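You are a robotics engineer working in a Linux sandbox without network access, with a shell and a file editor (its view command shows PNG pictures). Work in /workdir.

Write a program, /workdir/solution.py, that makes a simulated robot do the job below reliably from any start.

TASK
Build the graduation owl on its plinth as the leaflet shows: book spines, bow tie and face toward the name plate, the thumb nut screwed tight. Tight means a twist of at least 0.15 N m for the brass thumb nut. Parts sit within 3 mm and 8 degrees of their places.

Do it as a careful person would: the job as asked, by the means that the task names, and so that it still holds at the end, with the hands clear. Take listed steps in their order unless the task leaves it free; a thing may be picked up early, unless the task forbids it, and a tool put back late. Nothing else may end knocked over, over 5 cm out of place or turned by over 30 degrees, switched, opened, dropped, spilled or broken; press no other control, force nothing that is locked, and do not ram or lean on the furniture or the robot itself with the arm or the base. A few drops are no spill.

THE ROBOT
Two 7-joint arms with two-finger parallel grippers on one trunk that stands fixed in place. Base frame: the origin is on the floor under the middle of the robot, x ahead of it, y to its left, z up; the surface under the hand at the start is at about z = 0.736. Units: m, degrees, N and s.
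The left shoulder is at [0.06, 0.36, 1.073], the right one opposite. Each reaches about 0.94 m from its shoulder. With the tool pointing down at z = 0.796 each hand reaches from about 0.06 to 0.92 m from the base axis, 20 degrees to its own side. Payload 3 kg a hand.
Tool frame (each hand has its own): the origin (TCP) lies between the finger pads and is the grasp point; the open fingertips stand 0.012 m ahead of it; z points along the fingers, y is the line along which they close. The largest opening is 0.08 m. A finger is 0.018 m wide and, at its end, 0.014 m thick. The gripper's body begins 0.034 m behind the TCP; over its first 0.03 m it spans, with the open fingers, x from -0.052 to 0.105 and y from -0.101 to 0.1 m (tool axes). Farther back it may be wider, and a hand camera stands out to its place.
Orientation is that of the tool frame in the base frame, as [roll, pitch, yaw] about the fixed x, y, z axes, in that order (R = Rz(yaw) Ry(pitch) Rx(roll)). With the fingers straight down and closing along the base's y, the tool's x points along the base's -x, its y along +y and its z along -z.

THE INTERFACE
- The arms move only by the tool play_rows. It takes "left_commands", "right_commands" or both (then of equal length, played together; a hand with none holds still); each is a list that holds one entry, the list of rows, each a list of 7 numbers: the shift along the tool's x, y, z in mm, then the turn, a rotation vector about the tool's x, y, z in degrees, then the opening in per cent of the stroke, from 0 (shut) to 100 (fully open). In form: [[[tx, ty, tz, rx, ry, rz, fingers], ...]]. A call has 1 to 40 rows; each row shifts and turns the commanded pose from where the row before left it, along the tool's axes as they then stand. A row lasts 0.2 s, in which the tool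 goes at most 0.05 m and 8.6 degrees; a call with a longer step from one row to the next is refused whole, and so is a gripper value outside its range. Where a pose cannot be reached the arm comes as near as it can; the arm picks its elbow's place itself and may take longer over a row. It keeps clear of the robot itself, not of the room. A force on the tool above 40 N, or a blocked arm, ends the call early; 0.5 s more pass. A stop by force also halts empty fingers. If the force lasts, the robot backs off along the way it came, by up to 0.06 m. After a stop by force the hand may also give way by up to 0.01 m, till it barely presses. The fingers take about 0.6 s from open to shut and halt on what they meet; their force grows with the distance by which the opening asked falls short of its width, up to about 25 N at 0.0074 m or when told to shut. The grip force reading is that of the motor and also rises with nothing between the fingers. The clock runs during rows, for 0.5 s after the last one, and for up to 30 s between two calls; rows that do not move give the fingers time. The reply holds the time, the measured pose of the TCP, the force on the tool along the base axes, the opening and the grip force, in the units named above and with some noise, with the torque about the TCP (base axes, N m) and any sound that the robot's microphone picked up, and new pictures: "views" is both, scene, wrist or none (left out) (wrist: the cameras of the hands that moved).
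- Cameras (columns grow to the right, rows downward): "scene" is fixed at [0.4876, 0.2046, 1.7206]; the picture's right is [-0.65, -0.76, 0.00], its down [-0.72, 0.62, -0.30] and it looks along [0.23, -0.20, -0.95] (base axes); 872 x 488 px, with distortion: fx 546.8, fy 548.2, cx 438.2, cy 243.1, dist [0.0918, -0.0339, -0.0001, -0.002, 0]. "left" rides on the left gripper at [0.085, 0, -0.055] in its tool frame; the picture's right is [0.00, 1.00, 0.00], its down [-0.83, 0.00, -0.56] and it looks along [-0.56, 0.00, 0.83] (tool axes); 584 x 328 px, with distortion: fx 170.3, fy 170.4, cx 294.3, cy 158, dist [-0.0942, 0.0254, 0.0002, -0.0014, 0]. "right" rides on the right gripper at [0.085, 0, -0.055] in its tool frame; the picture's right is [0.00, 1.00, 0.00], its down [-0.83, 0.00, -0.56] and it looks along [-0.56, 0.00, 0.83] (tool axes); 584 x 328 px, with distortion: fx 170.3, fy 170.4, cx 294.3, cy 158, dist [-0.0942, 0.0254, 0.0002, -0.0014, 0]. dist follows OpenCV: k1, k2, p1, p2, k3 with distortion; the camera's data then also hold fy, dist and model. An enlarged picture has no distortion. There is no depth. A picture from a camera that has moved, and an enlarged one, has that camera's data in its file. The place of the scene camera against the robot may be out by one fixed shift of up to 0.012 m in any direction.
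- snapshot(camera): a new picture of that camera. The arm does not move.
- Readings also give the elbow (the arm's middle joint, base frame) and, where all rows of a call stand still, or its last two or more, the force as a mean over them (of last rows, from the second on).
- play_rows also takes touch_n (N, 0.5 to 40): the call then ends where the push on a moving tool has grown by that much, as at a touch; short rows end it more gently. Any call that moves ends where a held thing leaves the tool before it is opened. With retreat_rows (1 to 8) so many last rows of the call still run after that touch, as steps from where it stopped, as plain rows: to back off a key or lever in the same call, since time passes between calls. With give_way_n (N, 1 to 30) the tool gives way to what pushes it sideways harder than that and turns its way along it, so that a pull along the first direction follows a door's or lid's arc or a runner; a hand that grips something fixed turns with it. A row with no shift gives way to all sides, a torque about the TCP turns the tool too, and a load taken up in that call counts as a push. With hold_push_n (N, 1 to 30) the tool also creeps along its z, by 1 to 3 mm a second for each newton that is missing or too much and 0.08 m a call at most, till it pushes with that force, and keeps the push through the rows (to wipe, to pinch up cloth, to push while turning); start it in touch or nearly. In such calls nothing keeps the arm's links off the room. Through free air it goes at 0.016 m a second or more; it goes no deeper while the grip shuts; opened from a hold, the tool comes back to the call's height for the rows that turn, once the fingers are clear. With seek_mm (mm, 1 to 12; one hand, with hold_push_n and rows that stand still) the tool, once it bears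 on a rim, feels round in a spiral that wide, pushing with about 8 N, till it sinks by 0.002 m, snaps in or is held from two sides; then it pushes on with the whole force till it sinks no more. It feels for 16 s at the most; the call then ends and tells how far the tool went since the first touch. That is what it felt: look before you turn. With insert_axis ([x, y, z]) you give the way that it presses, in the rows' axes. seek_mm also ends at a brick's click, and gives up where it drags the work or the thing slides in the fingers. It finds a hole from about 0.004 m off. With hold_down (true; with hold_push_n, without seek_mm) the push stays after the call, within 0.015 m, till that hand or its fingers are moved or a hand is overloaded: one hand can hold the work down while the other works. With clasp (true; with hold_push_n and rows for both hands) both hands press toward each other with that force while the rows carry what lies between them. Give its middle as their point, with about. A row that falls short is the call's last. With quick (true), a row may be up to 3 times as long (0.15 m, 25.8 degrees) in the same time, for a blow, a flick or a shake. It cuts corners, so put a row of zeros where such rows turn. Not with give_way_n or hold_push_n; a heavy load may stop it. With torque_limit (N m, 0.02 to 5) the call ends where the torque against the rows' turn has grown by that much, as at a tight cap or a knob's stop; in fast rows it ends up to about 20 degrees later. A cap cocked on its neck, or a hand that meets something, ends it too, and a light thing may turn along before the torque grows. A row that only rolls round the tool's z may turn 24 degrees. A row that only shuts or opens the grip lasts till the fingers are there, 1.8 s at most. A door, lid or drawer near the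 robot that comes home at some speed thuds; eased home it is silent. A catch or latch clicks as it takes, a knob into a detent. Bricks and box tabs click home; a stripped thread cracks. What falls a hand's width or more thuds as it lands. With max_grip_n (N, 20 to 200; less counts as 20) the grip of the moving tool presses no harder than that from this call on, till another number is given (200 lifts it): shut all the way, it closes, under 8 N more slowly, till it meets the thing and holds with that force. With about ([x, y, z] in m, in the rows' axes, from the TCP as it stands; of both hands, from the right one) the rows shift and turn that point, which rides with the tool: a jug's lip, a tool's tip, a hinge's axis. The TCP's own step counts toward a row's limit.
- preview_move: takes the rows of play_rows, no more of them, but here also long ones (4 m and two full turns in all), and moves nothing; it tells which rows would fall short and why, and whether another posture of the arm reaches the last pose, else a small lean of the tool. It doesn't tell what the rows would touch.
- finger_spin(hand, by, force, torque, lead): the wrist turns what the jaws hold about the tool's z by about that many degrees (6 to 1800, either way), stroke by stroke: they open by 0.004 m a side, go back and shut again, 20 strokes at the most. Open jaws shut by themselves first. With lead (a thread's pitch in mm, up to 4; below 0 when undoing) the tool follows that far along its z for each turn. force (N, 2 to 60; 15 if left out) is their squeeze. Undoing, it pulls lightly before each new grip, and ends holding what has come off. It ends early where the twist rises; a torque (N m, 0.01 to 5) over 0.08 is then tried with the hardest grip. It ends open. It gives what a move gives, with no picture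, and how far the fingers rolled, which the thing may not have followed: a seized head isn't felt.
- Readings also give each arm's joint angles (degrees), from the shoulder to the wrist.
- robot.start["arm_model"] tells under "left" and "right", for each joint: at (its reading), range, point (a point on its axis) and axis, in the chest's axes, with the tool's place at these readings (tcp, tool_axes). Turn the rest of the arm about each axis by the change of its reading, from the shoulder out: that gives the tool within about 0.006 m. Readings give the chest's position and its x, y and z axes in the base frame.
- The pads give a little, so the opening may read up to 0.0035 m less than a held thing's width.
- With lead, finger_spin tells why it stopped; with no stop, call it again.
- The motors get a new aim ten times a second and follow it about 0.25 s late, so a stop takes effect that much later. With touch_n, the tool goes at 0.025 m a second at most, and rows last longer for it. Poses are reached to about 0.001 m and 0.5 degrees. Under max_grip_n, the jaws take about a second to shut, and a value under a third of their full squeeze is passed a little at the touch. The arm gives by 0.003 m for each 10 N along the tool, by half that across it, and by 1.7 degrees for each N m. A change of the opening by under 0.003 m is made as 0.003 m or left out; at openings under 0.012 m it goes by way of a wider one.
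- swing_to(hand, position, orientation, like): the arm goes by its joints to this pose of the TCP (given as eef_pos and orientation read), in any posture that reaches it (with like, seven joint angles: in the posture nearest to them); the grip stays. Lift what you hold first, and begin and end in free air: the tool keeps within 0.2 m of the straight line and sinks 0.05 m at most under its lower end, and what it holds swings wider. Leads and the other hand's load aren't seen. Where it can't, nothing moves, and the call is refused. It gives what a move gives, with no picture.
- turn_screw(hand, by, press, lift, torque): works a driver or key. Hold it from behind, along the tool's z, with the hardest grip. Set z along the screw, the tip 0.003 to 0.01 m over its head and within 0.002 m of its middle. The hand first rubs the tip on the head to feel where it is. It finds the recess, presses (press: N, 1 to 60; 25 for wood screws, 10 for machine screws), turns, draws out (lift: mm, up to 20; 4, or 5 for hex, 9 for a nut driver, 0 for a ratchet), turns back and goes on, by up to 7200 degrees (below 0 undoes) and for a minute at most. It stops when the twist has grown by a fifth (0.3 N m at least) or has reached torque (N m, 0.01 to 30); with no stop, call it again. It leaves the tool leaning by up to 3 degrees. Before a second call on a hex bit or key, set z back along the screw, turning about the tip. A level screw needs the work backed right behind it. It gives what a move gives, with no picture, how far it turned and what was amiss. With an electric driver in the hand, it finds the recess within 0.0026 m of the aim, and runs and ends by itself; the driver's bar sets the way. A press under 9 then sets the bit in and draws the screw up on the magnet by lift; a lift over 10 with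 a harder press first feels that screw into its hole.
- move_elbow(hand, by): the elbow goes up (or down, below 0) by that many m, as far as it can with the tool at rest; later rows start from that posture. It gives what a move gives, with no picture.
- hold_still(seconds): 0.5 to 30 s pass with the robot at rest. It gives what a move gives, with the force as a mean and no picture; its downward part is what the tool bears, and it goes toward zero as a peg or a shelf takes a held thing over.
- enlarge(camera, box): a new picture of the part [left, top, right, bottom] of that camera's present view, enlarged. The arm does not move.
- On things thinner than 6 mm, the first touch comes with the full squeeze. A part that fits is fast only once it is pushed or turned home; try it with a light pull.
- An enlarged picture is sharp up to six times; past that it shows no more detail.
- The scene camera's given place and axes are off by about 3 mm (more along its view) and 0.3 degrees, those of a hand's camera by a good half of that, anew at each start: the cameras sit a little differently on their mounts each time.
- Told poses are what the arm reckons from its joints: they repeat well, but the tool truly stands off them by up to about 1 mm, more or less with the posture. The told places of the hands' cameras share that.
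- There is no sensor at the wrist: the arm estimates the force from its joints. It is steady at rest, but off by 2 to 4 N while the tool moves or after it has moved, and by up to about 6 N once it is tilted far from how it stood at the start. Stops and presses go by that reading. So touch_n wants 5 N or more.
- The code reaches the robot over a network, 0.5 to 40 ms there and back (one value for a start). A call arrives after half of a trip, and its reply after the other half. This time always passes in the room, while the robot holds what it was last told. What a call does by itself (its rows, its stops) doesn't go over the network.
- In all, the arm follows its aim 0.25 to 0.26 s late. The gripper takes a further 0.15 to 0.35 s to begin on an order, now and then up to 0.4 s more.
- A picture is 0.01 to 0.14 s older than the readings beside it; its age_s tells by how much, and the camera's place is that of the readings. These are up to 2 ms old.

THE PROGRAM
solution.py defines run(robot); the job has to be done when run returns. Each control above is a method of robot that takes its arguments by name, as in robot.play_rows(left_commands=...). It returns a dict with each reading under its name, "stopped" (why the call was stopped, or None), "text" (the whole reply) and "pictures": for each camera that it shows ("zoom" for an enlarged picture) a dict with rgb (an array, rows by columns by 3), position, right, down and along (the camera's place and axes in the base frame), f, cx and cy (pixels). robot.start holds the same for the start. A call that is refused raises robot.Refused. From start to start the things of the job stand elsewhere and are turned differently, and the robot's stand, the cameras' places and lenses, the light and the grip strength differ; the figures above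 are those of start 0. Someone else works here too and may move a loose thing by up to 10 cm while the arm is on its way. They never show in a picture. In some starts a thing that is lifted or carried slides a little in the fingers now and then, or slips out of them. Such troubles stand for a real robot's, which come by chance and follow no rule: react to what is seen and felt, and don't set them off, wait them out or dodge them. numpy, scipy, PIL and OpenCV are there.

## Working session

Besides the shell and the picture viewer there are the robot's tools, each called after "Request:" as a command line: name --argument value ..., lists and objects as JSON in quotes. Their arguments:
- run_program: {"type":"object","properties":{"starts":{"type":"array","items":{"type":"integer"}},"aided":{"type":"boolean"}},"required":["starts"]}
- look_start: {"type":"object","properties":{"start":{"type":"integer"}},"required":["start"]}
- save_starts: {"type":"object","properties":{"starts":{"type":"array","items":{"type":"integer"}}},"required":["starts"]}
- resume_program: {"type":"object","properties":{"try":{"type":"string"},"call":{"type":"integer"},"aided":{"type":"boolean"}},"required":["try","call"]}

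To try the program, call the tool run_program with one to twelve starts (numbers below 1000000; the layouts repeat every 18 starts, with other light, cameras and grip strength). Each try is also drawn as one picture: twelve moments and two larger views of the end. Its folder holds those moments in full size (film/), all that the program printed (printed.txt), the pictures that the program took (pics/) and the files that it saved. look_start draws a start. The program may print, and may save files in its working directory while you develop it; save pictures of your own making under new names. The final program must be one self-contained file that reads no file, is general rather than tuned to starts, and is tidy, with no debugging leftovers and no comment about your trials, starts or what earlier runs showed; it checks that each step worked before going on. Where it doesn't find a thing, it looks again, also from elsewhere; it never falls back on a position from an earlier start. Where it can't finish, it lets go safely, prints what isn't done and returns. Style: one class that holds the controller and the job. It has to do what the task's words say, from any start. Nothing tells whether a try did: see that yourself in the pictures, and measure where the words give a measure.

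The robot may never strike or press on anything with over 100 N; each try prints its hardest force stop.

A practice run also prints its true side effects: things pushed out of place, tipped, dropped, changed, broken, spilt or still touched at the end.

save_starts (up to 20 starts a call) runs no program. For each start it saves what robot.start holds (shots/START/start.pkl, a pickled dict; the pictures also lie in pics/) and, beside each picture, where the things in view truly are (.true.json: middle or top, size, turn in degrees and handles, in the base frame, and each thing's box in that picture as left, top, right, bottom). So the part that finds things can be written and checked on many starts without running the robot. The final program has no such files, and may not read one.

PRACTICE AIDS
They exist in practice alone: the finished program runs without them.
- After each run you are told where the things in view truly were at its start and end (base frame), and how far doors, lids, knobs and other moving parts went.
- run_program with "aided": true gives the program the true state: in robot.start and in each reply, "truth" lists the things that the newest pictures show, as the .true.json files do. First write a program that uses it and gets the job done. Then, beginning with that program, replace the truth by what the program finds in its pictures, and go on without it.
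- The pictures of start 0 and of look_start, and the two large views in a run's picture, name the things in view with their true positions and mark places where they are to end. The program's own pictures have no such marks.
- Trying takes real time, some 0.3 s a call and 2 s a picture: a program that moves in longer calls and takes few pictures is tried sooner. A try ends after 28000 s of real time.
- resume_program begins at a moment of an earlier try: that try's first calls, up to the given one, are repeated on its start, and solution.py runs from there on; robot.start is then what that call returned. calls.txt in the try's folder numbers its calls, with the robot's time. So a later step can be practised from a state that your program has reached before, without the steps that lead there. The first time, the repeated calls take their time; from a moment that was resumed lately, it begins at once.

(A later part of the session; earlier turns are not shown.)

View /workdir/tmp/m.jpg

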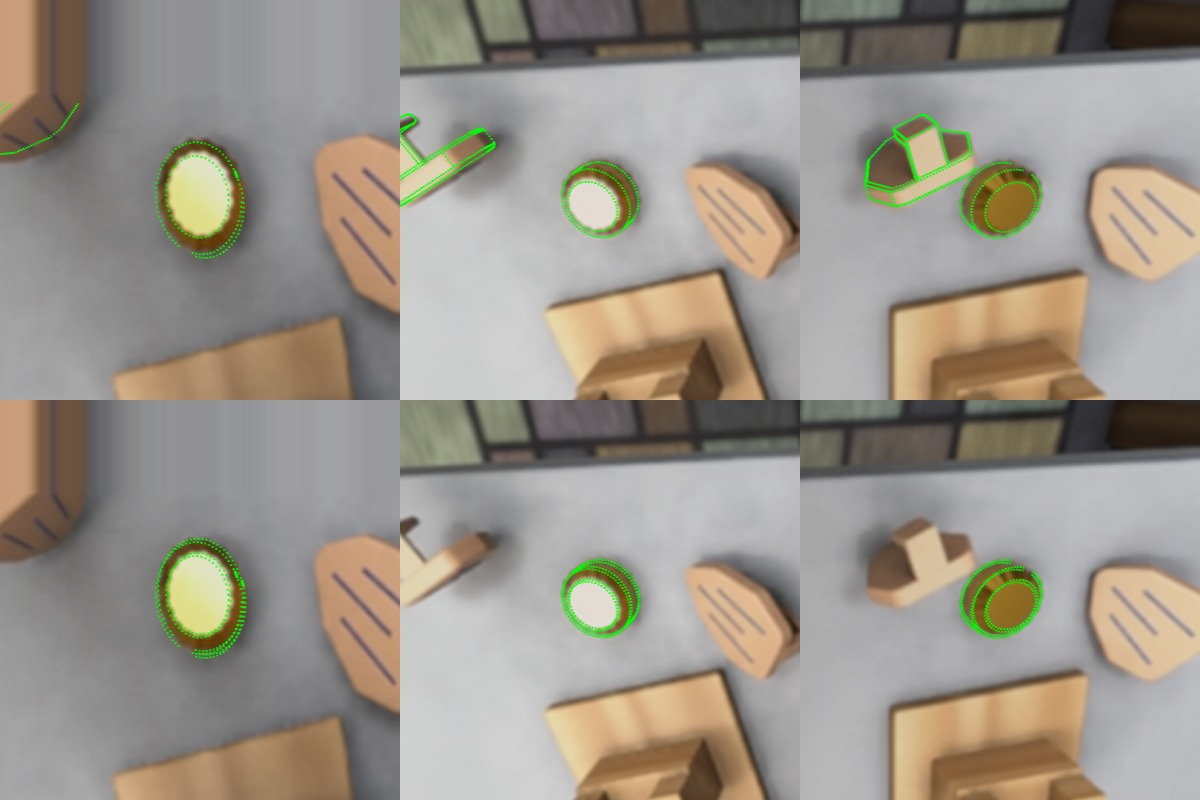

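```bash
cd /workdir && ls && wc -l src/* && cat src/a_geom.py
```

```text
__pycache__
build.sh
dev.py
lib.py
owl.py
pics
runs
shots
solution.py
src
start0
tmp
  318 src/a_geom.py
   73 src/b_view.py
  168 src/c_see.py
  151 src/d_find.py
  222 src/e_plan.py
  821 src/f_job.py
 1753 total
"""Builds the graduation owl on its plinth.

Every thing is a union of painted convex solids. The hand cameras find the things by
their colours and measure them by their edges; a planner picks grips, with regrips where
they are needed; each part is measured in the hand, set down and checked in its place.
Poses are 4 x 4 matrices in metres; shapes are written in millimetres, angles in degrees.
"""
import itertools
from contextlib import suppress
from functools import lru_cache
from types import SimpleNamespace as Record

import cv2
import numpy as np
from numpy.linalg import inv, norm
from scipy import ndimage
from scipy.spatial import ConvexHull
from scipy.spatial.transform import Rotation

MM = 1e-3
X, Y, Z = np.eye(3)
HANDS = ("left", "right")
POST, SLOT = 197, 17  # height of the post; a wing's slot from the body's middle
TAB, BRIDGE = -15.5, 43.6  # a wing's tab from its plate; height of the underside of its bridge

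# Hue and its spread, least and most saturation, least and most brightness (the table's is 1).
COLOURS = {
    "red": (1, 9, 0.28, 1, 0.1, 9), "green": (136, 18, 0.16, 0.8, 0.1, 9),
    "blue": (213, 8, 0.28, 0.9, 0.1, 9), "pages": (40, 14, 0.12, 0.33, 0.15, 9),
    "indigo": (233, 10, 0.21, 0.6, 0.08, 9), "belly": (229, 14, 0.1, 0.24, 0.4, 9),
    "orange": (31, 7, 0.5, 0.9, 0.2, 9), "eye": (27, 16, 0.1, 0.5, 0.05, 9),
    "tan": (26, 6, 0.24, 0.55, 0.2, 9), "white": (40, 999, 0, 0.13, 0.6, 9),
    "black": (0, 999, 0, 0.22, 0.14, 0.58), "brass": (40, 8, 0.5, 1, 0.08, 9),
    "yellow": (43, 10, 0.48, 1, 0.2, 9), "brown": (20, 8, 0.17, 0.58, 0.12, 0.95),
    "plate": (41, 7, 0.35, 0.9, 0.12, 9), "wood": (31, 6, 0.28, 0.66, 0.3, 9),
    "paper": (30, 35, 0.025, 0.16, 0.85, 9), "pad": (0, 999, 0, 0.3, 0, 0.45),
    "steel": (0, 999, 0, 0.15, 0.45, 9), "table": (0, 999, 0, 0.1, 0.5, 9),
    "hole": (0, 1, 9, 9, 9, 9), "any": (0, 1, 9, 9, 9, 9),
}
PAINT = {name: number for number, name in enumerate(COLOURS)}
PALETTE = np.array(list(COLOURS.values()), np.float32)
GLARE = PALETTE * np.float32([1, 1.4, 0.5, 1, 0.5, 1.6])  # the same, allowing for sheen and shade close up


# ---------------------------------------------------------------- poses

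def shift(x=0.0, y=0.0, z=0.0):
    pose = np.eye(4)
    pose[:3, 3] = x, y, z
    return pose


def at(x=0.0, y=0.0, z=0.0):
    """A shift in millimetres."""
    return shift(x * MM, y * MM, z * MM)


def turn(axis, degrees=1.0):
    pose = np.eye(4)
    pose[:3, :3] = cv2.Rodrigues(np.radians(degrees) * np.asarray(axis, float))[0]
    return pose


def rotvec(pose):
    return Rotation.from_matrix(pose[..., :3, :3]).as_rotvec(degrees=True)


def gap(a, b):
    """Distance and angle between two poses."""
    cosine = ((a[..., :3, :3] * b[..., :3, :3]).sum((-1, -2)) - 1) / 2
    return (norm(a[..., :3, 3] - b[..., :3, 3], axis=-1),
            np.degrees(np.arccos(np.clip(cosine, -1, 1))))


def near(a, b, distance, degrees):
    way, angle = gap(a, b)
    return (way < distance) & (angle < degrees)


def blend(a, b, share):
    pose = a @ turn(rotvec(inv(a) @ b), share)
    pose[:3, 3] += share * (b[:3, 3] - a[:3, 3])
    return pose


def placed(pose, points):
    return points @ np.swapaxes(pose[..., :3, :3], -1, -2) + pose[..., None, :3, 3]


def unit(vectors):
    return vectors / (norm(vectors, axis=-1, keepdims=True) + 1e-12)


def dot(a, b):
    return (a * b).sum(-1)


def level(pose):
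    """The nearest upright pose."""
    return shift(*pose[:3, 3]) @ turn(Z, np.degrees(np.arctan2(pose[1, 0], pose[0, 0])))


# ---------------------------------------------------------------- shapes

def box(x, y, z):
    """Corners of a box; each side is a half width or a (low, high) pair."""
    return np.array(list(itertools.product(*[s if np.ndim(s) else (-s, s) for s in (x, y, z)])), float)


def lathe(profile, sides=24):
    """Points of a solid of revolution about z, from (radius, height) pairs."""
    angles = np.arange(sides) * 2 * np.pi / sides
    return np.array([(r * np.cos(a), r * np.sin(a), z) for r, z in profile for a in angles])


def solid(paint, points, pitch=1.5):
    """A convex solid: its planes, points all over its skin and, every pitch (0: none), a point on
    its edges with the edge's direction and the normals of the faces that meet there."""
    points = np.asarray(points, float) * MM
    hull = ConvexHull(points)
    faces, rim = hull.equations, []
    for face, (corners, neighbours) in enumerate(zip(hull.simplices, hull.neighbors)):
        for k, other in enumerate(neighbours):
            if pitch and other > face and faces[face, :3] @ faces[other, :3] < 0.9999:
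                a, b = points[np.delete(corners, k)]
                count = int(round(norm(b - a) / (pitch * MM)))
                rim += [(a + (b - a) * (i + 0.5) / count, unit(b - a), faces[face, :3], faces[other, :3])
                        for i in range(count)]
    skin, spacing = [], np.clip(np.ptp(points, axis=0).max() / 25, 2.5 * MM, 7 * MM)
    for corners in points[hull.simplices]:
        count = int(norm(corners - np.roll(corners, 1, 0), axis=1).max() / spacing) + 1
        i, j = np.tril_indices(count + 1)
        skin.append(np.c_[count - i, i - j, j] @ corners / count)
    planes = faces[np.unique(faces.round(5) + 0.0, axis=0, return_index=True)[1]]
    return Record(paint=PAINT[paint], corners=points[hull.vertices], planes=planes,
                  rim=np.reshape(rim, (-1, 4, 3)), skin=np.vstack(skin), volume=hull.volume)


def shape(*solids):
    corners = np.vstack([s.corners for s in solids])
    middle = (corners.min(0) + corners.max(0)) / 2
    return Record(solids=solids, corners=corners[ConvexHull(corners).vertices], middle=middle,
                  radius=norm(corners - middle, axis=1).max(),
                  planes=np.vstack([s.planes for s in solids]).astype(np.float32),
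                  ends=np.cumsum([0] + [len(s.planes) for s in solids]),
                  rim=np.vstack([s.rim for s in solids]), skin=np.vstack([s.skin for s in solids]))


def joined(things):
    """One shape made of (shape, pose) pairs."""
    return shape(*[solid(list(PAINT)[piece.paint], placed(pose, piece.corners) / MM, 3 * bool(len(piece.rim)))
                   for form, pose in things for piece in form.solids])


def bore(height):
    """The square hole for the post, drawn as a plug."""
    return solid("hole", box(5.33, 5.33, (-0.05, height + 0.05)), 0.7)


def book_shape(paint, x, y):
    return shape(solid(paint, box(x, y, (14, 16))), solid(paint, box(x, y, (0, 2)), 4),
                 solid(paint, box(x, (-y, 2.7 - y), (2, 14))),
                 solid("pages", box(x - 1.5, (2.7 - y, y - 1.5), (2, 14)), 0), bore(16))


def body_shape():
    profile = [(20.5, 0), (24.9, 7), (26.8, 16), (27.5, 26), (26.3, 40), (23.1, 52)]
    radii, heights = np.transpose(profile)
    x, z = (lathe([(1, 0), (0.7, 0), (0.35, 0)], 16)[:, :2] * (18.8, 21.6) + (0, 26)).T
    belly = np.c_[x, -np.sqrt((np.interp(z, heights, radii) + 0.7) ** 2 - x ** 2), z]
    return shape(solid("indigo", lathe(profile, 32), 2), solid("belly", belly, 4), bore(52),
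                 *[solid("orange", box(4.5, (-27, -18), (0, 5)) + 8.5 * side * X, 0) for side in (1, -1)],
                 *[solid("hole", box(1.8, 5.3, (50, 52.05)) + SLOT * side * X, 0.7) for side in (1, -1)])


def head_shape():
    profile = [(19, 0), (25.2, 6), (27.4, 14), (27.5, 24), (26, 33), (20.1, 40)]
    eye = lathe([(11.5, -21), (11.5, -28.3)], 16)[:, [0, 2, 1]] + 22 * Z
    return shape(solid("indigo", lathe(profile, 32), 2), bore(40),
                 *[solid("eye", placed(turn(Z, 24 * side), eye), 3) for side in (1, -1)],
                 solid("orange", [(-4, -26, 15), (4, -26, 15), (0, -26, 8), (0, -34, 12)], 0))


def wing_shape():
    half = np.array([(2.1, 0.2), (11.9, 10.4), (17.9, 29.4), (13.5, 44.6), (10.5, 46.5)])
    outline = np.vstack([half, half * (-1, 1)])
    bevel = (outline - (0, 23)) * (0.953, 0.964) + (0, 23)
    plate = [(side * x, y, z) for side in (1, -1) for x, edge in ((2.6, outline), (3.4, bevel)) for y, z in edge]
    tab = np.vstack([box(1.5, 5, (32.6, BRIDGE)), box(0.9, 4.4, (29.5, 29.5))]) + TAB * X
    return shape(solid("tan", plate, 1), solid("tan", box((TAB - 1.5, -3.4), 5, (BRIDGE, 46.3)), 0.7),
                 solid("tan", tab, 0.7))


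def collar_shape():
    loop = np.vstack([box((2.9, 2.9), (-27.5, -23.7), (3.9, 8.1)), box((14, 14), (-27.5, -23.7), (0, 12))])
    return shape(solid("red", box(2.9, (-28.4, -13.3), (3.4, 8.6))), bore(12),
                 solid("white", lathe([(13.6, 0), (13.6, 12)], 32)),
                 *[solid("red", loop * (side, 1, 1)) for side in (1, -1)])


def board_shape():
    return shape(solid("black", box(27.9, 27.9, (12, 16))), solid("black", lathe([(18.5, 0), (18.5, 12)]), 3),
                 bore(16))


def tassel_shape():
    return shape(solid("brass", lathe([(10.4, 0), (10.4, 6)]), 1),
                 solid("any", lathe([(3.5, -0.05), (3.5, 6.05)], 16), 1),
                 solid("yellow", lathe([(2, 10), (2, 43)], 12)[:, [2, 1, 0]] + 3 * Z),
                 solid("yellow", lathe([(3, -5), (5.1, 3), (1.5, 5.5)], 12) + 46.5 * X, 3),
                 solid("yellow", lathe([(5.1, -26), (5.5, -9), (3, -5)], 12) + 46.5 * X, 3))


def plinth_shape():
    return shape(solid("brown", box(54.7, 42.1, (0, 14)), 3), solid("plate", box(30, (-43, -42), (1.5, 12)), 0),
                 solid("any", box(5, 5, (14, 176)), 3),
                 solid("any", np.vstack([box(5, 5, (176, 176)), box(2.8, 2.8, (180, 180))]), 1),
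                 solid("brass", lathe([(2.95, 180), (2.95, 195.6), (2, POST)], 16), 0.7))


def stand_shape():
    towers = [np.array((SLOT * side, -30, 0)) for side in (1, -1)]
    return shape(solid("wood", box(37.3, 64.6, (0, 8.5)), 3), solid("wood", box(22.5, (-41.8, -18.2), (8.5, 40)), 3),
                 solid("wood", lathe([(8.9, 8.5), (8.9, 46)], 16) + (-20, 35, 0), 3),
                 *[solid("wood", box(5.95, 9.4, (40, 58)) + tower, 1) for tower in towers],
                 *[solid("any", box(2.9, 6.3, (57, 58.05)) + tower, 1) for tower in towers])


def leaflet_shape():
    return shape(solid("paper", np.vstack([box(210, (0, 2), (0, 0)), box(210, (112, 114), (265, 265))]), 6))


@lru_cache(None)
def hand_shape(opening):
    """The gripper with its camera in the tool's axes, for an opening in millimetres."""
    y = opening / 2
    pad = box(9.5, (y, y + 14.5), (-6.5, 12))
    finger = np.vstack([box(10.5, (y + 8, y + 16), (-6, -6)), box(10.5, (y + 12, y + 26), (-34, -22))])
    pieces = [piece * (1, side, 1) for piece in (pad, finger) for side in (1, -1)] + [
        np.vstack([box(18, 102, (-34, -34)), box(29, 106, (-111, -100))]), box((-52, -28), 17, (-82, -46)),
        [(x, s, -z) for x, z in ((75, 63), (96, 51.5), (111, 70), (91, 83)) for s in (-14, 14)],
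        np.vstack([box((25, 25), 6, (-104, -91)), box((80, 80), 6, (-82, -71))]),
        lathe([(46, -111), (46, -250)], 12), box(22, (-95, -40), (-150, -112))]
    return shape(*[solid("any", piece, 0) for piece in pieces])


@lru_cache(None)
def fingers_shape(opening):
    """As much of the gripper as its own camera sees."""
    return shape(*hand_shape(opening).solids[:5])


def pad_shape(opening):
    """The faces of the two fingertips that the hand's camera sees, by which it is calibrated."""
    y = opening / 2
    form = shape(*[solid(paint, box((0, 9.8), (y + a, y + b), (-6.4, 9.1)) * (1, side, 1), 0.5)
                   for side in (1, -1) for paint, a, b in (("pad", 0, 9.3), ("steel", 9.3, 14.2))])
    x, across, z = form.rim[:, 0].T / MM
    form.rim = form.rim[(x > 9.7) & (abs(across) > y + 2) & (z > -5)]
    return form


def resting_poses(form):
    """The ways in which a shape can lie on a table at height zero, the upright one first."""
    matter = [s for s in form.solids if s.paint < PAINT["hole"]]
    centre = np.average([s.corners.mean(0) for s in matter], 0, [s.volume for s in matter])
    faces = ConvexHull(form.corners).equations
    height = -(faces @ np.r_[centre, 1])
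    feet = centre + faces[:, :3] * height[:, None]
    stable = (feet @ faces[:, :3].T + faces[:, 3]).max(1) < 1e-6
    downs = [-Z]
    for down in faces[stable][np.argsort(height[stable]), :3]:
        if max(np.dot(downs, down)) < 0.9:
            downs.append(down)
    poses = [turn(unit(np.cross(down, -Z) + 1e-6 * Y), np.degrees(np.arccos(-down[2]))) for down in downs]
    return [shift(z=-placed(pose, form.corners)[:, 2].min()) @ pose for pose in poses]


def cast(things, origin, rays):
    """Casts rays at (shape, pose) pairs: how far each gets, in its own length, and the paint
    (-1: nothing) and the normal that it meets."""
    reach = np.full(len(rays), np.inf)
    paint, normal = np.full(len(rays), -1), np.zeros((len(rays), 3))
    for form, pose in things:
        start, ways = (origin - pose[:3, 3]) @ pose[:3, :3], rays @ pose[:3, :3]
        along = unit(ways) @ (form.middle - start)
        close = np.flatnonzero(norm(form.middle - start) ** 2 - along ** 2 < form.radius ** 2)
        if not len(close):
            continue
        slope = form.planes[:, :3] @ ways[close].T.astype(np.float32) + np.float32(1e-12)
        meet = -(form.planes @ np.r_[start, 1]).astype(np.float32)[:, None] / slope
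        enter, leave = np.where(slope < 0, meet, 0), np.where(slope < 0, np.inf, meet)
        for piece, a, b in zip(form.solids, form.ends, form.ends[1:]):
            first = enter[a:b].max(0)
            hit = np.flatnonzero((first > 0) & (first < leave[a:b].min(0)) & (first < reach[close]))
            reach[close[hit]], paint[close[hit]] = first[hit], piece.paint
            normal[close[hit]] = piece.planes[enter[a:b, hit].argmax(0), :3] @ pose[:3, :3].T
    return reach, paint, normal


SHAPES = {
    "leaflet": leaflet_shape(), "plinth": plinth_shape(), "stand": stand_shape(),
    "red book": book_shape("red", 42, 27.9), "green book": book_shape("green", 38, 26.9),
    "blue book": book_shape("blue", 34, 25.9), "body": body_shape(), "head": head_shape(),
    "mortarboard": board_shape(), "tassel": tassel_shape(),
    "nut": shape(solid("brass", lathe([(12.45, 0), (12.45, 10.9), (8.95, 14.9)]), 1)),
    "collar": collar_shape(), "wing": wing_shape(),
}
SHAPES["second wing"] = SHAPES["wing"]
FIXTURES = ("leaflet", "plinth", "stand")
RESTS = {name: [np.eye(4)] if name in FIXTURES else resting_poses(form) for name, form in SHAPES.items()}
LOOK_ALIKE = {"plinth": 180, "red book": 180, "green book": 180, "blue book": 180, "body": 180, "head": 90}
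SYMMETRY = {"mortarboard": 90, "nut": 15}
PEG = at(-20, 35, 46)  # the tassel's place on the stand

CELL = 2.5 * MM
GRID = np.dstack(np.mgrid[0.35:1.15:CELL, -0.65:0.8:CELL])
FAINT, FOUND, SURE = 0.55, 0.75, 1.05  # grades of a fit
```

```bash
cd /workdir && cat src/b_view.py src/c_see.py
```

```text
# ---------------------------------------------------------------- pictures

def lens(picture, rays):
    """Pixels of a camera's whole, distorted picture for rays in the camera's axes."""
    x, y = rays[..., 0] / rays[..., 2], rays[..., 1] / rays[..., 2]
    k1, k2, p1, p2, k3 = picture.get("dist", np.zeros(5))
    r2 = x * x + y * y
    radial = 1 + r2 * (k1 + r2 * (k2 + r2 * k3))
    x, y = (x * radial + 2 * p1 * x * y + p2 * (r2 + 2 * x * x),
            y * radial + 2 * p2 * x * y + p1 * (r2 + 2 * y * y))
    return np.stack([picture["f"] * x + picture["cx"], picture.get("fy", picture["f"]) * y + picture["cy"]], -1)


def sample(image, pixels):
    """Values of an image at an array of pixel positions; zero outside of it."""
    grid = pixels.reshape(-1, pixels.shape[-2], 2).astype(np.float32)
    return cv2.remap(image, grid, None, cv2.INTER_LINEAR).reshape(pixels.shape[:-1] + image.shape[2:])


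def panorama(whole, tiles=()):
    """A camera's whole picture without distortion, sharpened by enlarged tiles of it."""
    f = 360 if tiles else 170
    size, centre = (int(3.9 * f), int(1.75 * f)), np.array([1.95, 0.98]) * f
    v, u = np.mgrid[:size[1], :size[0]].astype(np.float32)
    rays = np.stack([u - centre[0], v - centre[1], np.full_like(u, f)], -1).astype(np.float32)
    plain = sample(whole["rgb"], lens(whole, rays)).astype(np.float32)
    total, weight = plain * 1e-3, np.full(u.shape, 1e-3, np.float32)
    for tile in tiles:
        scale = f / tile["f"]
        warp = np.c_[np.eye(2) * scale, centre - scale * np.array([tile["cx"], tile["cy"]])]
        rgb = cv2.warpAffine(tile["rgb"], warp, size, borderMode=cv2.BORDER_REPLICATE)
        share = cv2.warpAffine(np.outer(*map(np.bartlett, tile["rgb"].shape[:2])).astype(np.float32), warp, size)
        fair = (share[::4, ::4] > 0) & (rgb[::4, ::4].max(-1) < 245)
        if fair.any():
            gain = np.median((plain[::4, ::4][fair] + 1) / (rgb[::4, ::4][fair] + np.float32(1)), axis=0)
            total += rgb * (share[..., None] * gain)
            weight += share
    return dict(whole, rgb=total / weight[..., None], f=f, cx=centre[0], cy=centre[1])


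def make_view(picture, offset=0.0, screens=(), tint=None, palette=PALETTE):
    """A picture without distortion, scaled so that the grey of the table is 1. offset corrects the
    camera's place, screens are (shape, pose) pairs in front of it, tint is its usual colour cast."""
    rgb = np.asarray(picture["rgb"], np.float32)
    some = cv2.blur(rgb, (3, 3))[::4, ::4].reshape(-1, 3) + 1
    chroma = np.log(some[:, ::2] / some[:, 1:2])
    usable = (some.min(1) > 45) & (some.max(1) < 250)
    windows = (0.25, 0.15, 0.1, 0.06, 0.06) if tint is None else (0.08, 0.06)
    tint, grey = np.array([-0.03, 0.03]) if tint is None else tint, 190
    for window in windows:
        plain = usable & (norm(chroma - tint, axis=1) < window)
        if plain.mean() > 0.03:
            tint, grey = np.median(chroma[plain], axis=0), np.median(some[plain, 1])
    white = np.float32(grey * np.exp([tint[0], 0, tint[1]]))
    return Record(rgb=rgb / white, tint=tint, position=np.add(picture["position"], offset), f=picture["f"],
                  axes=np.array([picture[k] for k in ("right", "down", "along")]),
                  centre=np.array([picture["cx"], picture["cy"]]), size=np.array(rgb.shape[1::-1]),
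                  screens=list(screens), palette=palette, maps={})


def project(view, points):
    local = (points - view.position) @ view.axes.T
    return local[..., :2] / np.maximum(local[..., 2:], 1e-3) * view.f + view.centre


def rays_at(view, pixels):
    return np.c_[(pixels - view.centre) / view.f, np.ones(len(pixels))] @ view.axes


def within(view, pixels, margin=1):
    return ((pixels > margin) & (pixels < view.size - 1 - margin)).all(-1)


def likeness(rgb, limits):
    """How well colours agree with a paint's limits, from 0 to 1."""
    hue, saturation, value = np.moveaxis(cv2.cvtColor(rgb, cv2.COLOR_RGB2HSV), -1, 0)
    middle, spread, pale, rich, dark, bright = np.moveaxis(limits, -1, 0)
    slack = np.minimum.reduce([1.2 - abs((hue - middle + 180) % 360 - 180) / spread,
                               (saturation - pale) / (0.01 + 0.25 * pale) + (pale == 0),
                               (rich - saturation) / (0.03 + 0.12 * rich) + (rich == 1),
                               (value - dark) / (0.03 + 0.2 * dark), (bright - value) / (0.2 * bright)])
    return np.clip(0.5 + slack, 0, 1)


def paint_map(view, paint):
    if paint not in view.maps:
        view.maps[paint] = likeness(view.rgb, view.palette[paint])
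    return view.maps[paint]


def unscreened(view):
    """1 where a view shows the room, 0 where it shows nothing or the robot's own hand."""
    if "open" not in view.maps:
        mask = (view.rgb.max(-1) > 0).astype(np.uint8)
        for form, pose in view.screens:
            for piece in form.solids:
                outline = np.clip(project(view, placed(pose, piece.corners)), -1e4, 1e4)
                cv2.fillConvexPoly(mask, cv2.convexHull(outline.astype(np.int32)), 0)
        view.maps["open"] = cv2.erode(mask, np.ones((5, 5))).astype(np.float32)
    return view.maps["open"]


# ---------------------------------------------------------------- finding and measuring

def colour_score(form, pose, view, moves=np.zeros((1, 3)), others=(), cells=26):
    """Compares a shape's paints with a view, at each of some small moves. Gives the area that
    agrees less the area that does not, for each move, and the area in sight."""
    middle = placed(pose, form.middle[None])
    depth = (middle[0] - view.position) @ view.axes[2]
    if depth < 0.03:
        return np.zeros(len(moves)), 0.0
    outline = np.clip(project(view, placed(pose, form.corners)), -0.2 * view.size, 1.2 * view.size)
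    cell = max(np.sqrt(np.prod(np.ptp(outline, axis=0))) / cells, 0.7)
    low, high = outline.min(0) - 2.5 * cell, outline.max(0) + 3 * cell
    pixels = np.stack(np.meshgrid(*[np.arange(a, b, cell) for a, b in zip(low, high)]), -1)
    rays = rays_at(view, pixels.reshape(-1, 2))
    reach, paint, _ = cast([(form, pose)], view.position, rays)
    clear = cast(others, view.position, rays)[0] >= reach
    paint, clear = paint.reshape(pixels.shape[:2]), clear.reshape(pixels.shape[:2])
    around = ndimage.binary_dilation(paint >= 0, iterations=3) & ~ndimage.binary_dilation(paint >= 0)
    slides = (project(view, middle + moves) - project(view, middle))[:, None]
    main, score, area = form.solids[0].paint, np.zeros(len(moves)), 0.0
    for colour in np.unique(paint):
        chosen = clear & (around if colour < 0 else paint == colour)
        if colour == PAINT["any"] or not chosen.any():
            continue
        spots = pixels[chosen] + slides
        seen = sample(unscreened(view), spots)
        if colour < 0:
            score -= (seen * sample(paint_map(view, main), spots)).sum(1) * (paint >= 0).sum() / around.sum()
            continue
        area += seen.sum(1).mean()
        if colour == PAINT["hole"]:
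            score += 2 * (seen * (1 - 2 * sample(paint_map(view, main), spots))).sum(1)
        else:
            score += (seen * (2 * sample(paint_map(view, colour), spots) - 1)).sum(1)
    size = (cell / view.f) ** 2 * depth ** 3 / norm(middle[0] - view.position)
    return score * size, area * size


def agreement(form, pose, views, others=(), cells=26):
    """colour_score summed over views."""
    pairs = [colour_score(form, pose, view, others=others, cells=cells) for view in views]
    return sum(score[0] for score, _ in pairs), sum(area for _, area in pairs) + 1e-9


def sweep(form, poses, views, span, others=()):
    """Slides each pose over the table to where the colours agree best; best first."""
    steps = np.linspace(-span, span, 11)
    moves = np.array([(x, y, 0) for x in steps for y in steps])
    found, areas = [], []
    for pose in poses:
        pairs = [colour_score(form, pose, view, moves, others, 18) for view in views]
        score = sum(s for s, _ in pairs)
        areas.append(sum(a for _, a in pairs))
        found.append((score.max(), shift(*moves[score.argmax()]) @ pose))
    return sorted(((s / (np.mean(areas) + 1e-9), p) for s, p in found), key=lambda pair: -pair[0])


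def visible_edges(form, pose, view, others, most=350):
    """Points on those edges of a shape that a view should show, their normals in the picture
    and the paints on their two sides."""
    points = placed(pose, form.rim[:, 0])
    along, first, second = (form.rim[:, k] @ pose[:3, :3].T for k in (1, 2, 3))
    rays = unit(points - view.position)
    a, b = dot(first, rays), dot(second, rays)
    shown = (a * b < 0) | ((dot(first, second) < 0.8) & (np.maximum(a, b) < -0.05))
    keep = np.flatnonzero(shown & within(view, project(view, points), 4))
    keep = keep[::len(keep) // most + 1]
    points, along = points[keep], along[keep]
    pixels = project(view, points)
    across = unit(project(view, points + along * MM) - pixels)[:, ::-1] * (1, -1)
    depth = (points - view.position) @ view.axes[2]
    aside = across * (view.f * MM / depth)[:, None]
    rays = rays_at(view, np.vstack([pixels - 0.25 * aside, pixels + 0.25 * aside, pixels]))
    reach, paint, normal = (np.split(v, 3) for v in cast([(form, pose)], view.position, rays))
    rays = rays_at(view, np.vstack([pixels - 1.2 * aside, pixels + 1.2 * aside]))
    front = np.minimum(*np.split(cast([*others, *view.screens], view.position, rays)[0], 2))
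    step = abs(np.minimum(reach[0], 9) - np.minimum(reach[1], 9)) > 2.5 * MM
    keep = ((reach[2] > depth - 0.4 * MM) & (front > depth - 4 * MM)
            & ((paint[0] != paint[1]) | (dot(normal[0], normal[1]) < 0.9) | step))
    return points[keep], across[keep], paint[0][keep], paint[1][keep]


def edge_marks(form, pose, view, others, reach):
    """Looks across each visible edge for steps in the picture. Gives, a row for each point:
    how the point moves with the pose, where the steps lie (both in pixels), how well each
    step suits the edge, the pixels to a metre and the error to expect in pixels."""
    points, across, before, after = visible_edges(form, pose, view, others)
    if len(points) < 6:
        return None
    local = (points - view.position) @ view.axes.T
    scale, pixels = view.f / local[:, 2], project(view, points)
    half = int(min(reach * np.median(scale), 60)) + 7
    line = pixels[:, None] + np.arange(-half, half + 1)[:, None] * across[:, None]
    sideways = across[:, None, ::-1] * (1, -1)
    rgb = sum(sample(view.rgb, line + k * sideways) for k in (-1.5, 0, 1.5)) / 3
    smooth = ndimage.gaussian_filter1d(rgb, 1.0, axis=1)
    slope = ndimage.gaussian_filter1d(rgb, 1.0, axis=1, order=1)
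    steep, contrast = norm(slope, axis=-1), norm(slope / (smooth + 0.15), axis=-1)
    known = [((p >= 0) & (p < PAINT["hole"]))[:, None] for p in (before, after)]
    first, second = (likeness(rgb, view.palette[paint, None]) for paint in (before, after))
    suits = ((0.25 + 0.75 * np.where(known[0], first, 1 - second)[:, :-6])
             * (0.25 + 0.75 * np.where(known[1], second, 1 - first)[:, 6:]))
    left, mid, right = steep[:, 2:-4], steep[:, 3:-3], steep[:, 4:-2]
    crisp = contrast[:, 3:-3] ** 2 / (contrast[:, 3:-3] ** 2 + 0.05 ** 2)
    worth = suits * crisp * (mid > left) * (mid >= right) * within(view, line[:, 3:-3], 3)
    where = np.arange(3 - half, half - 2) + np.clip((right - left) / (4 * mid - 2 * left - 2 * right + 1e-9), -1, 1)
    best = np.argsort(-worth, axis=1)[:, :4]
    push = scale[:, None] * np.c_[across, -dot(across, local[:, :2]) / local[:, 2]] @ view.axes
    lever = np.cross(points - placed(pose, form.middle[None]), push)
    noise = np.sqrt(0.8 ** 2 + (0.002 * view.f) ** 2 + (0.2 * MM * scale) ** 2)
    return np.c_[push, lever], np.take_along_axis(where, best, 1), np.take_along_axis(worth, best, 1), scale, noise


def fit(form, pose, views, slack, others=(), reach=4 * MM, frame=np.eye(4)):
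    """Moves a shape till its edges lie on those of the views. slack is how far it is expected to
    be off: along (mm) and about (degrees) the frame's axes. Gives the pose and the share of
    the edges that were found."""
    start, share, axes = pose, 0.0, np.kron(np.eye(2), frame[:3, :3])
    stiffness = axes / np.r_[np.multiply(slack[:3], MM), np.radians(slack[3:])] ** 2 @ axes.T
    for reach in (reach, max(reach / 2.5, 1.2 * MM), 0.8 * MM):
        marks = [m for m in (edge_marks(form, pose, view, others, reach) for view in views) if m]
        if not marks:
            return pose, 0.0
        rates, where, worth, scale, noise = (np.concatenate(column) for column in zip(*marks))
        middle = placed(pose, form.middle[None])[0]
        off = np.r_[middle - placed(start, form.middle[None])[0], np.radians(rotvec(pose @ inv(start)))]
        step = np.zeros(6)
        for width in np.geomspace(0.6 * reach, 0.1 * MM, 10):
            blur = np.hypot(noise, width * scale)
            odds = worth * np.exp(-0.5 * ((where - (rates @ step)[:, None]) / blur[:, None]) ** 2)
            total = odds.sum(1) + 1e-9
            weight = total / (total + 0.3) / (blur * noise) * min(1, 40 * len(marks) / len(scale))
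            step = np.linalg.solve(rates.T * weight @ rates + stiffness,
                                   rates.T @ (weight * dot(odds, where) / total) - stiffness @ off)
        pose = shift(*(middle + step[:3])) @ turn(np.degrees(step[3:])) @ shift(*-middle) @ pose
        share = odds.max(1).mean()
    return pose, share
```

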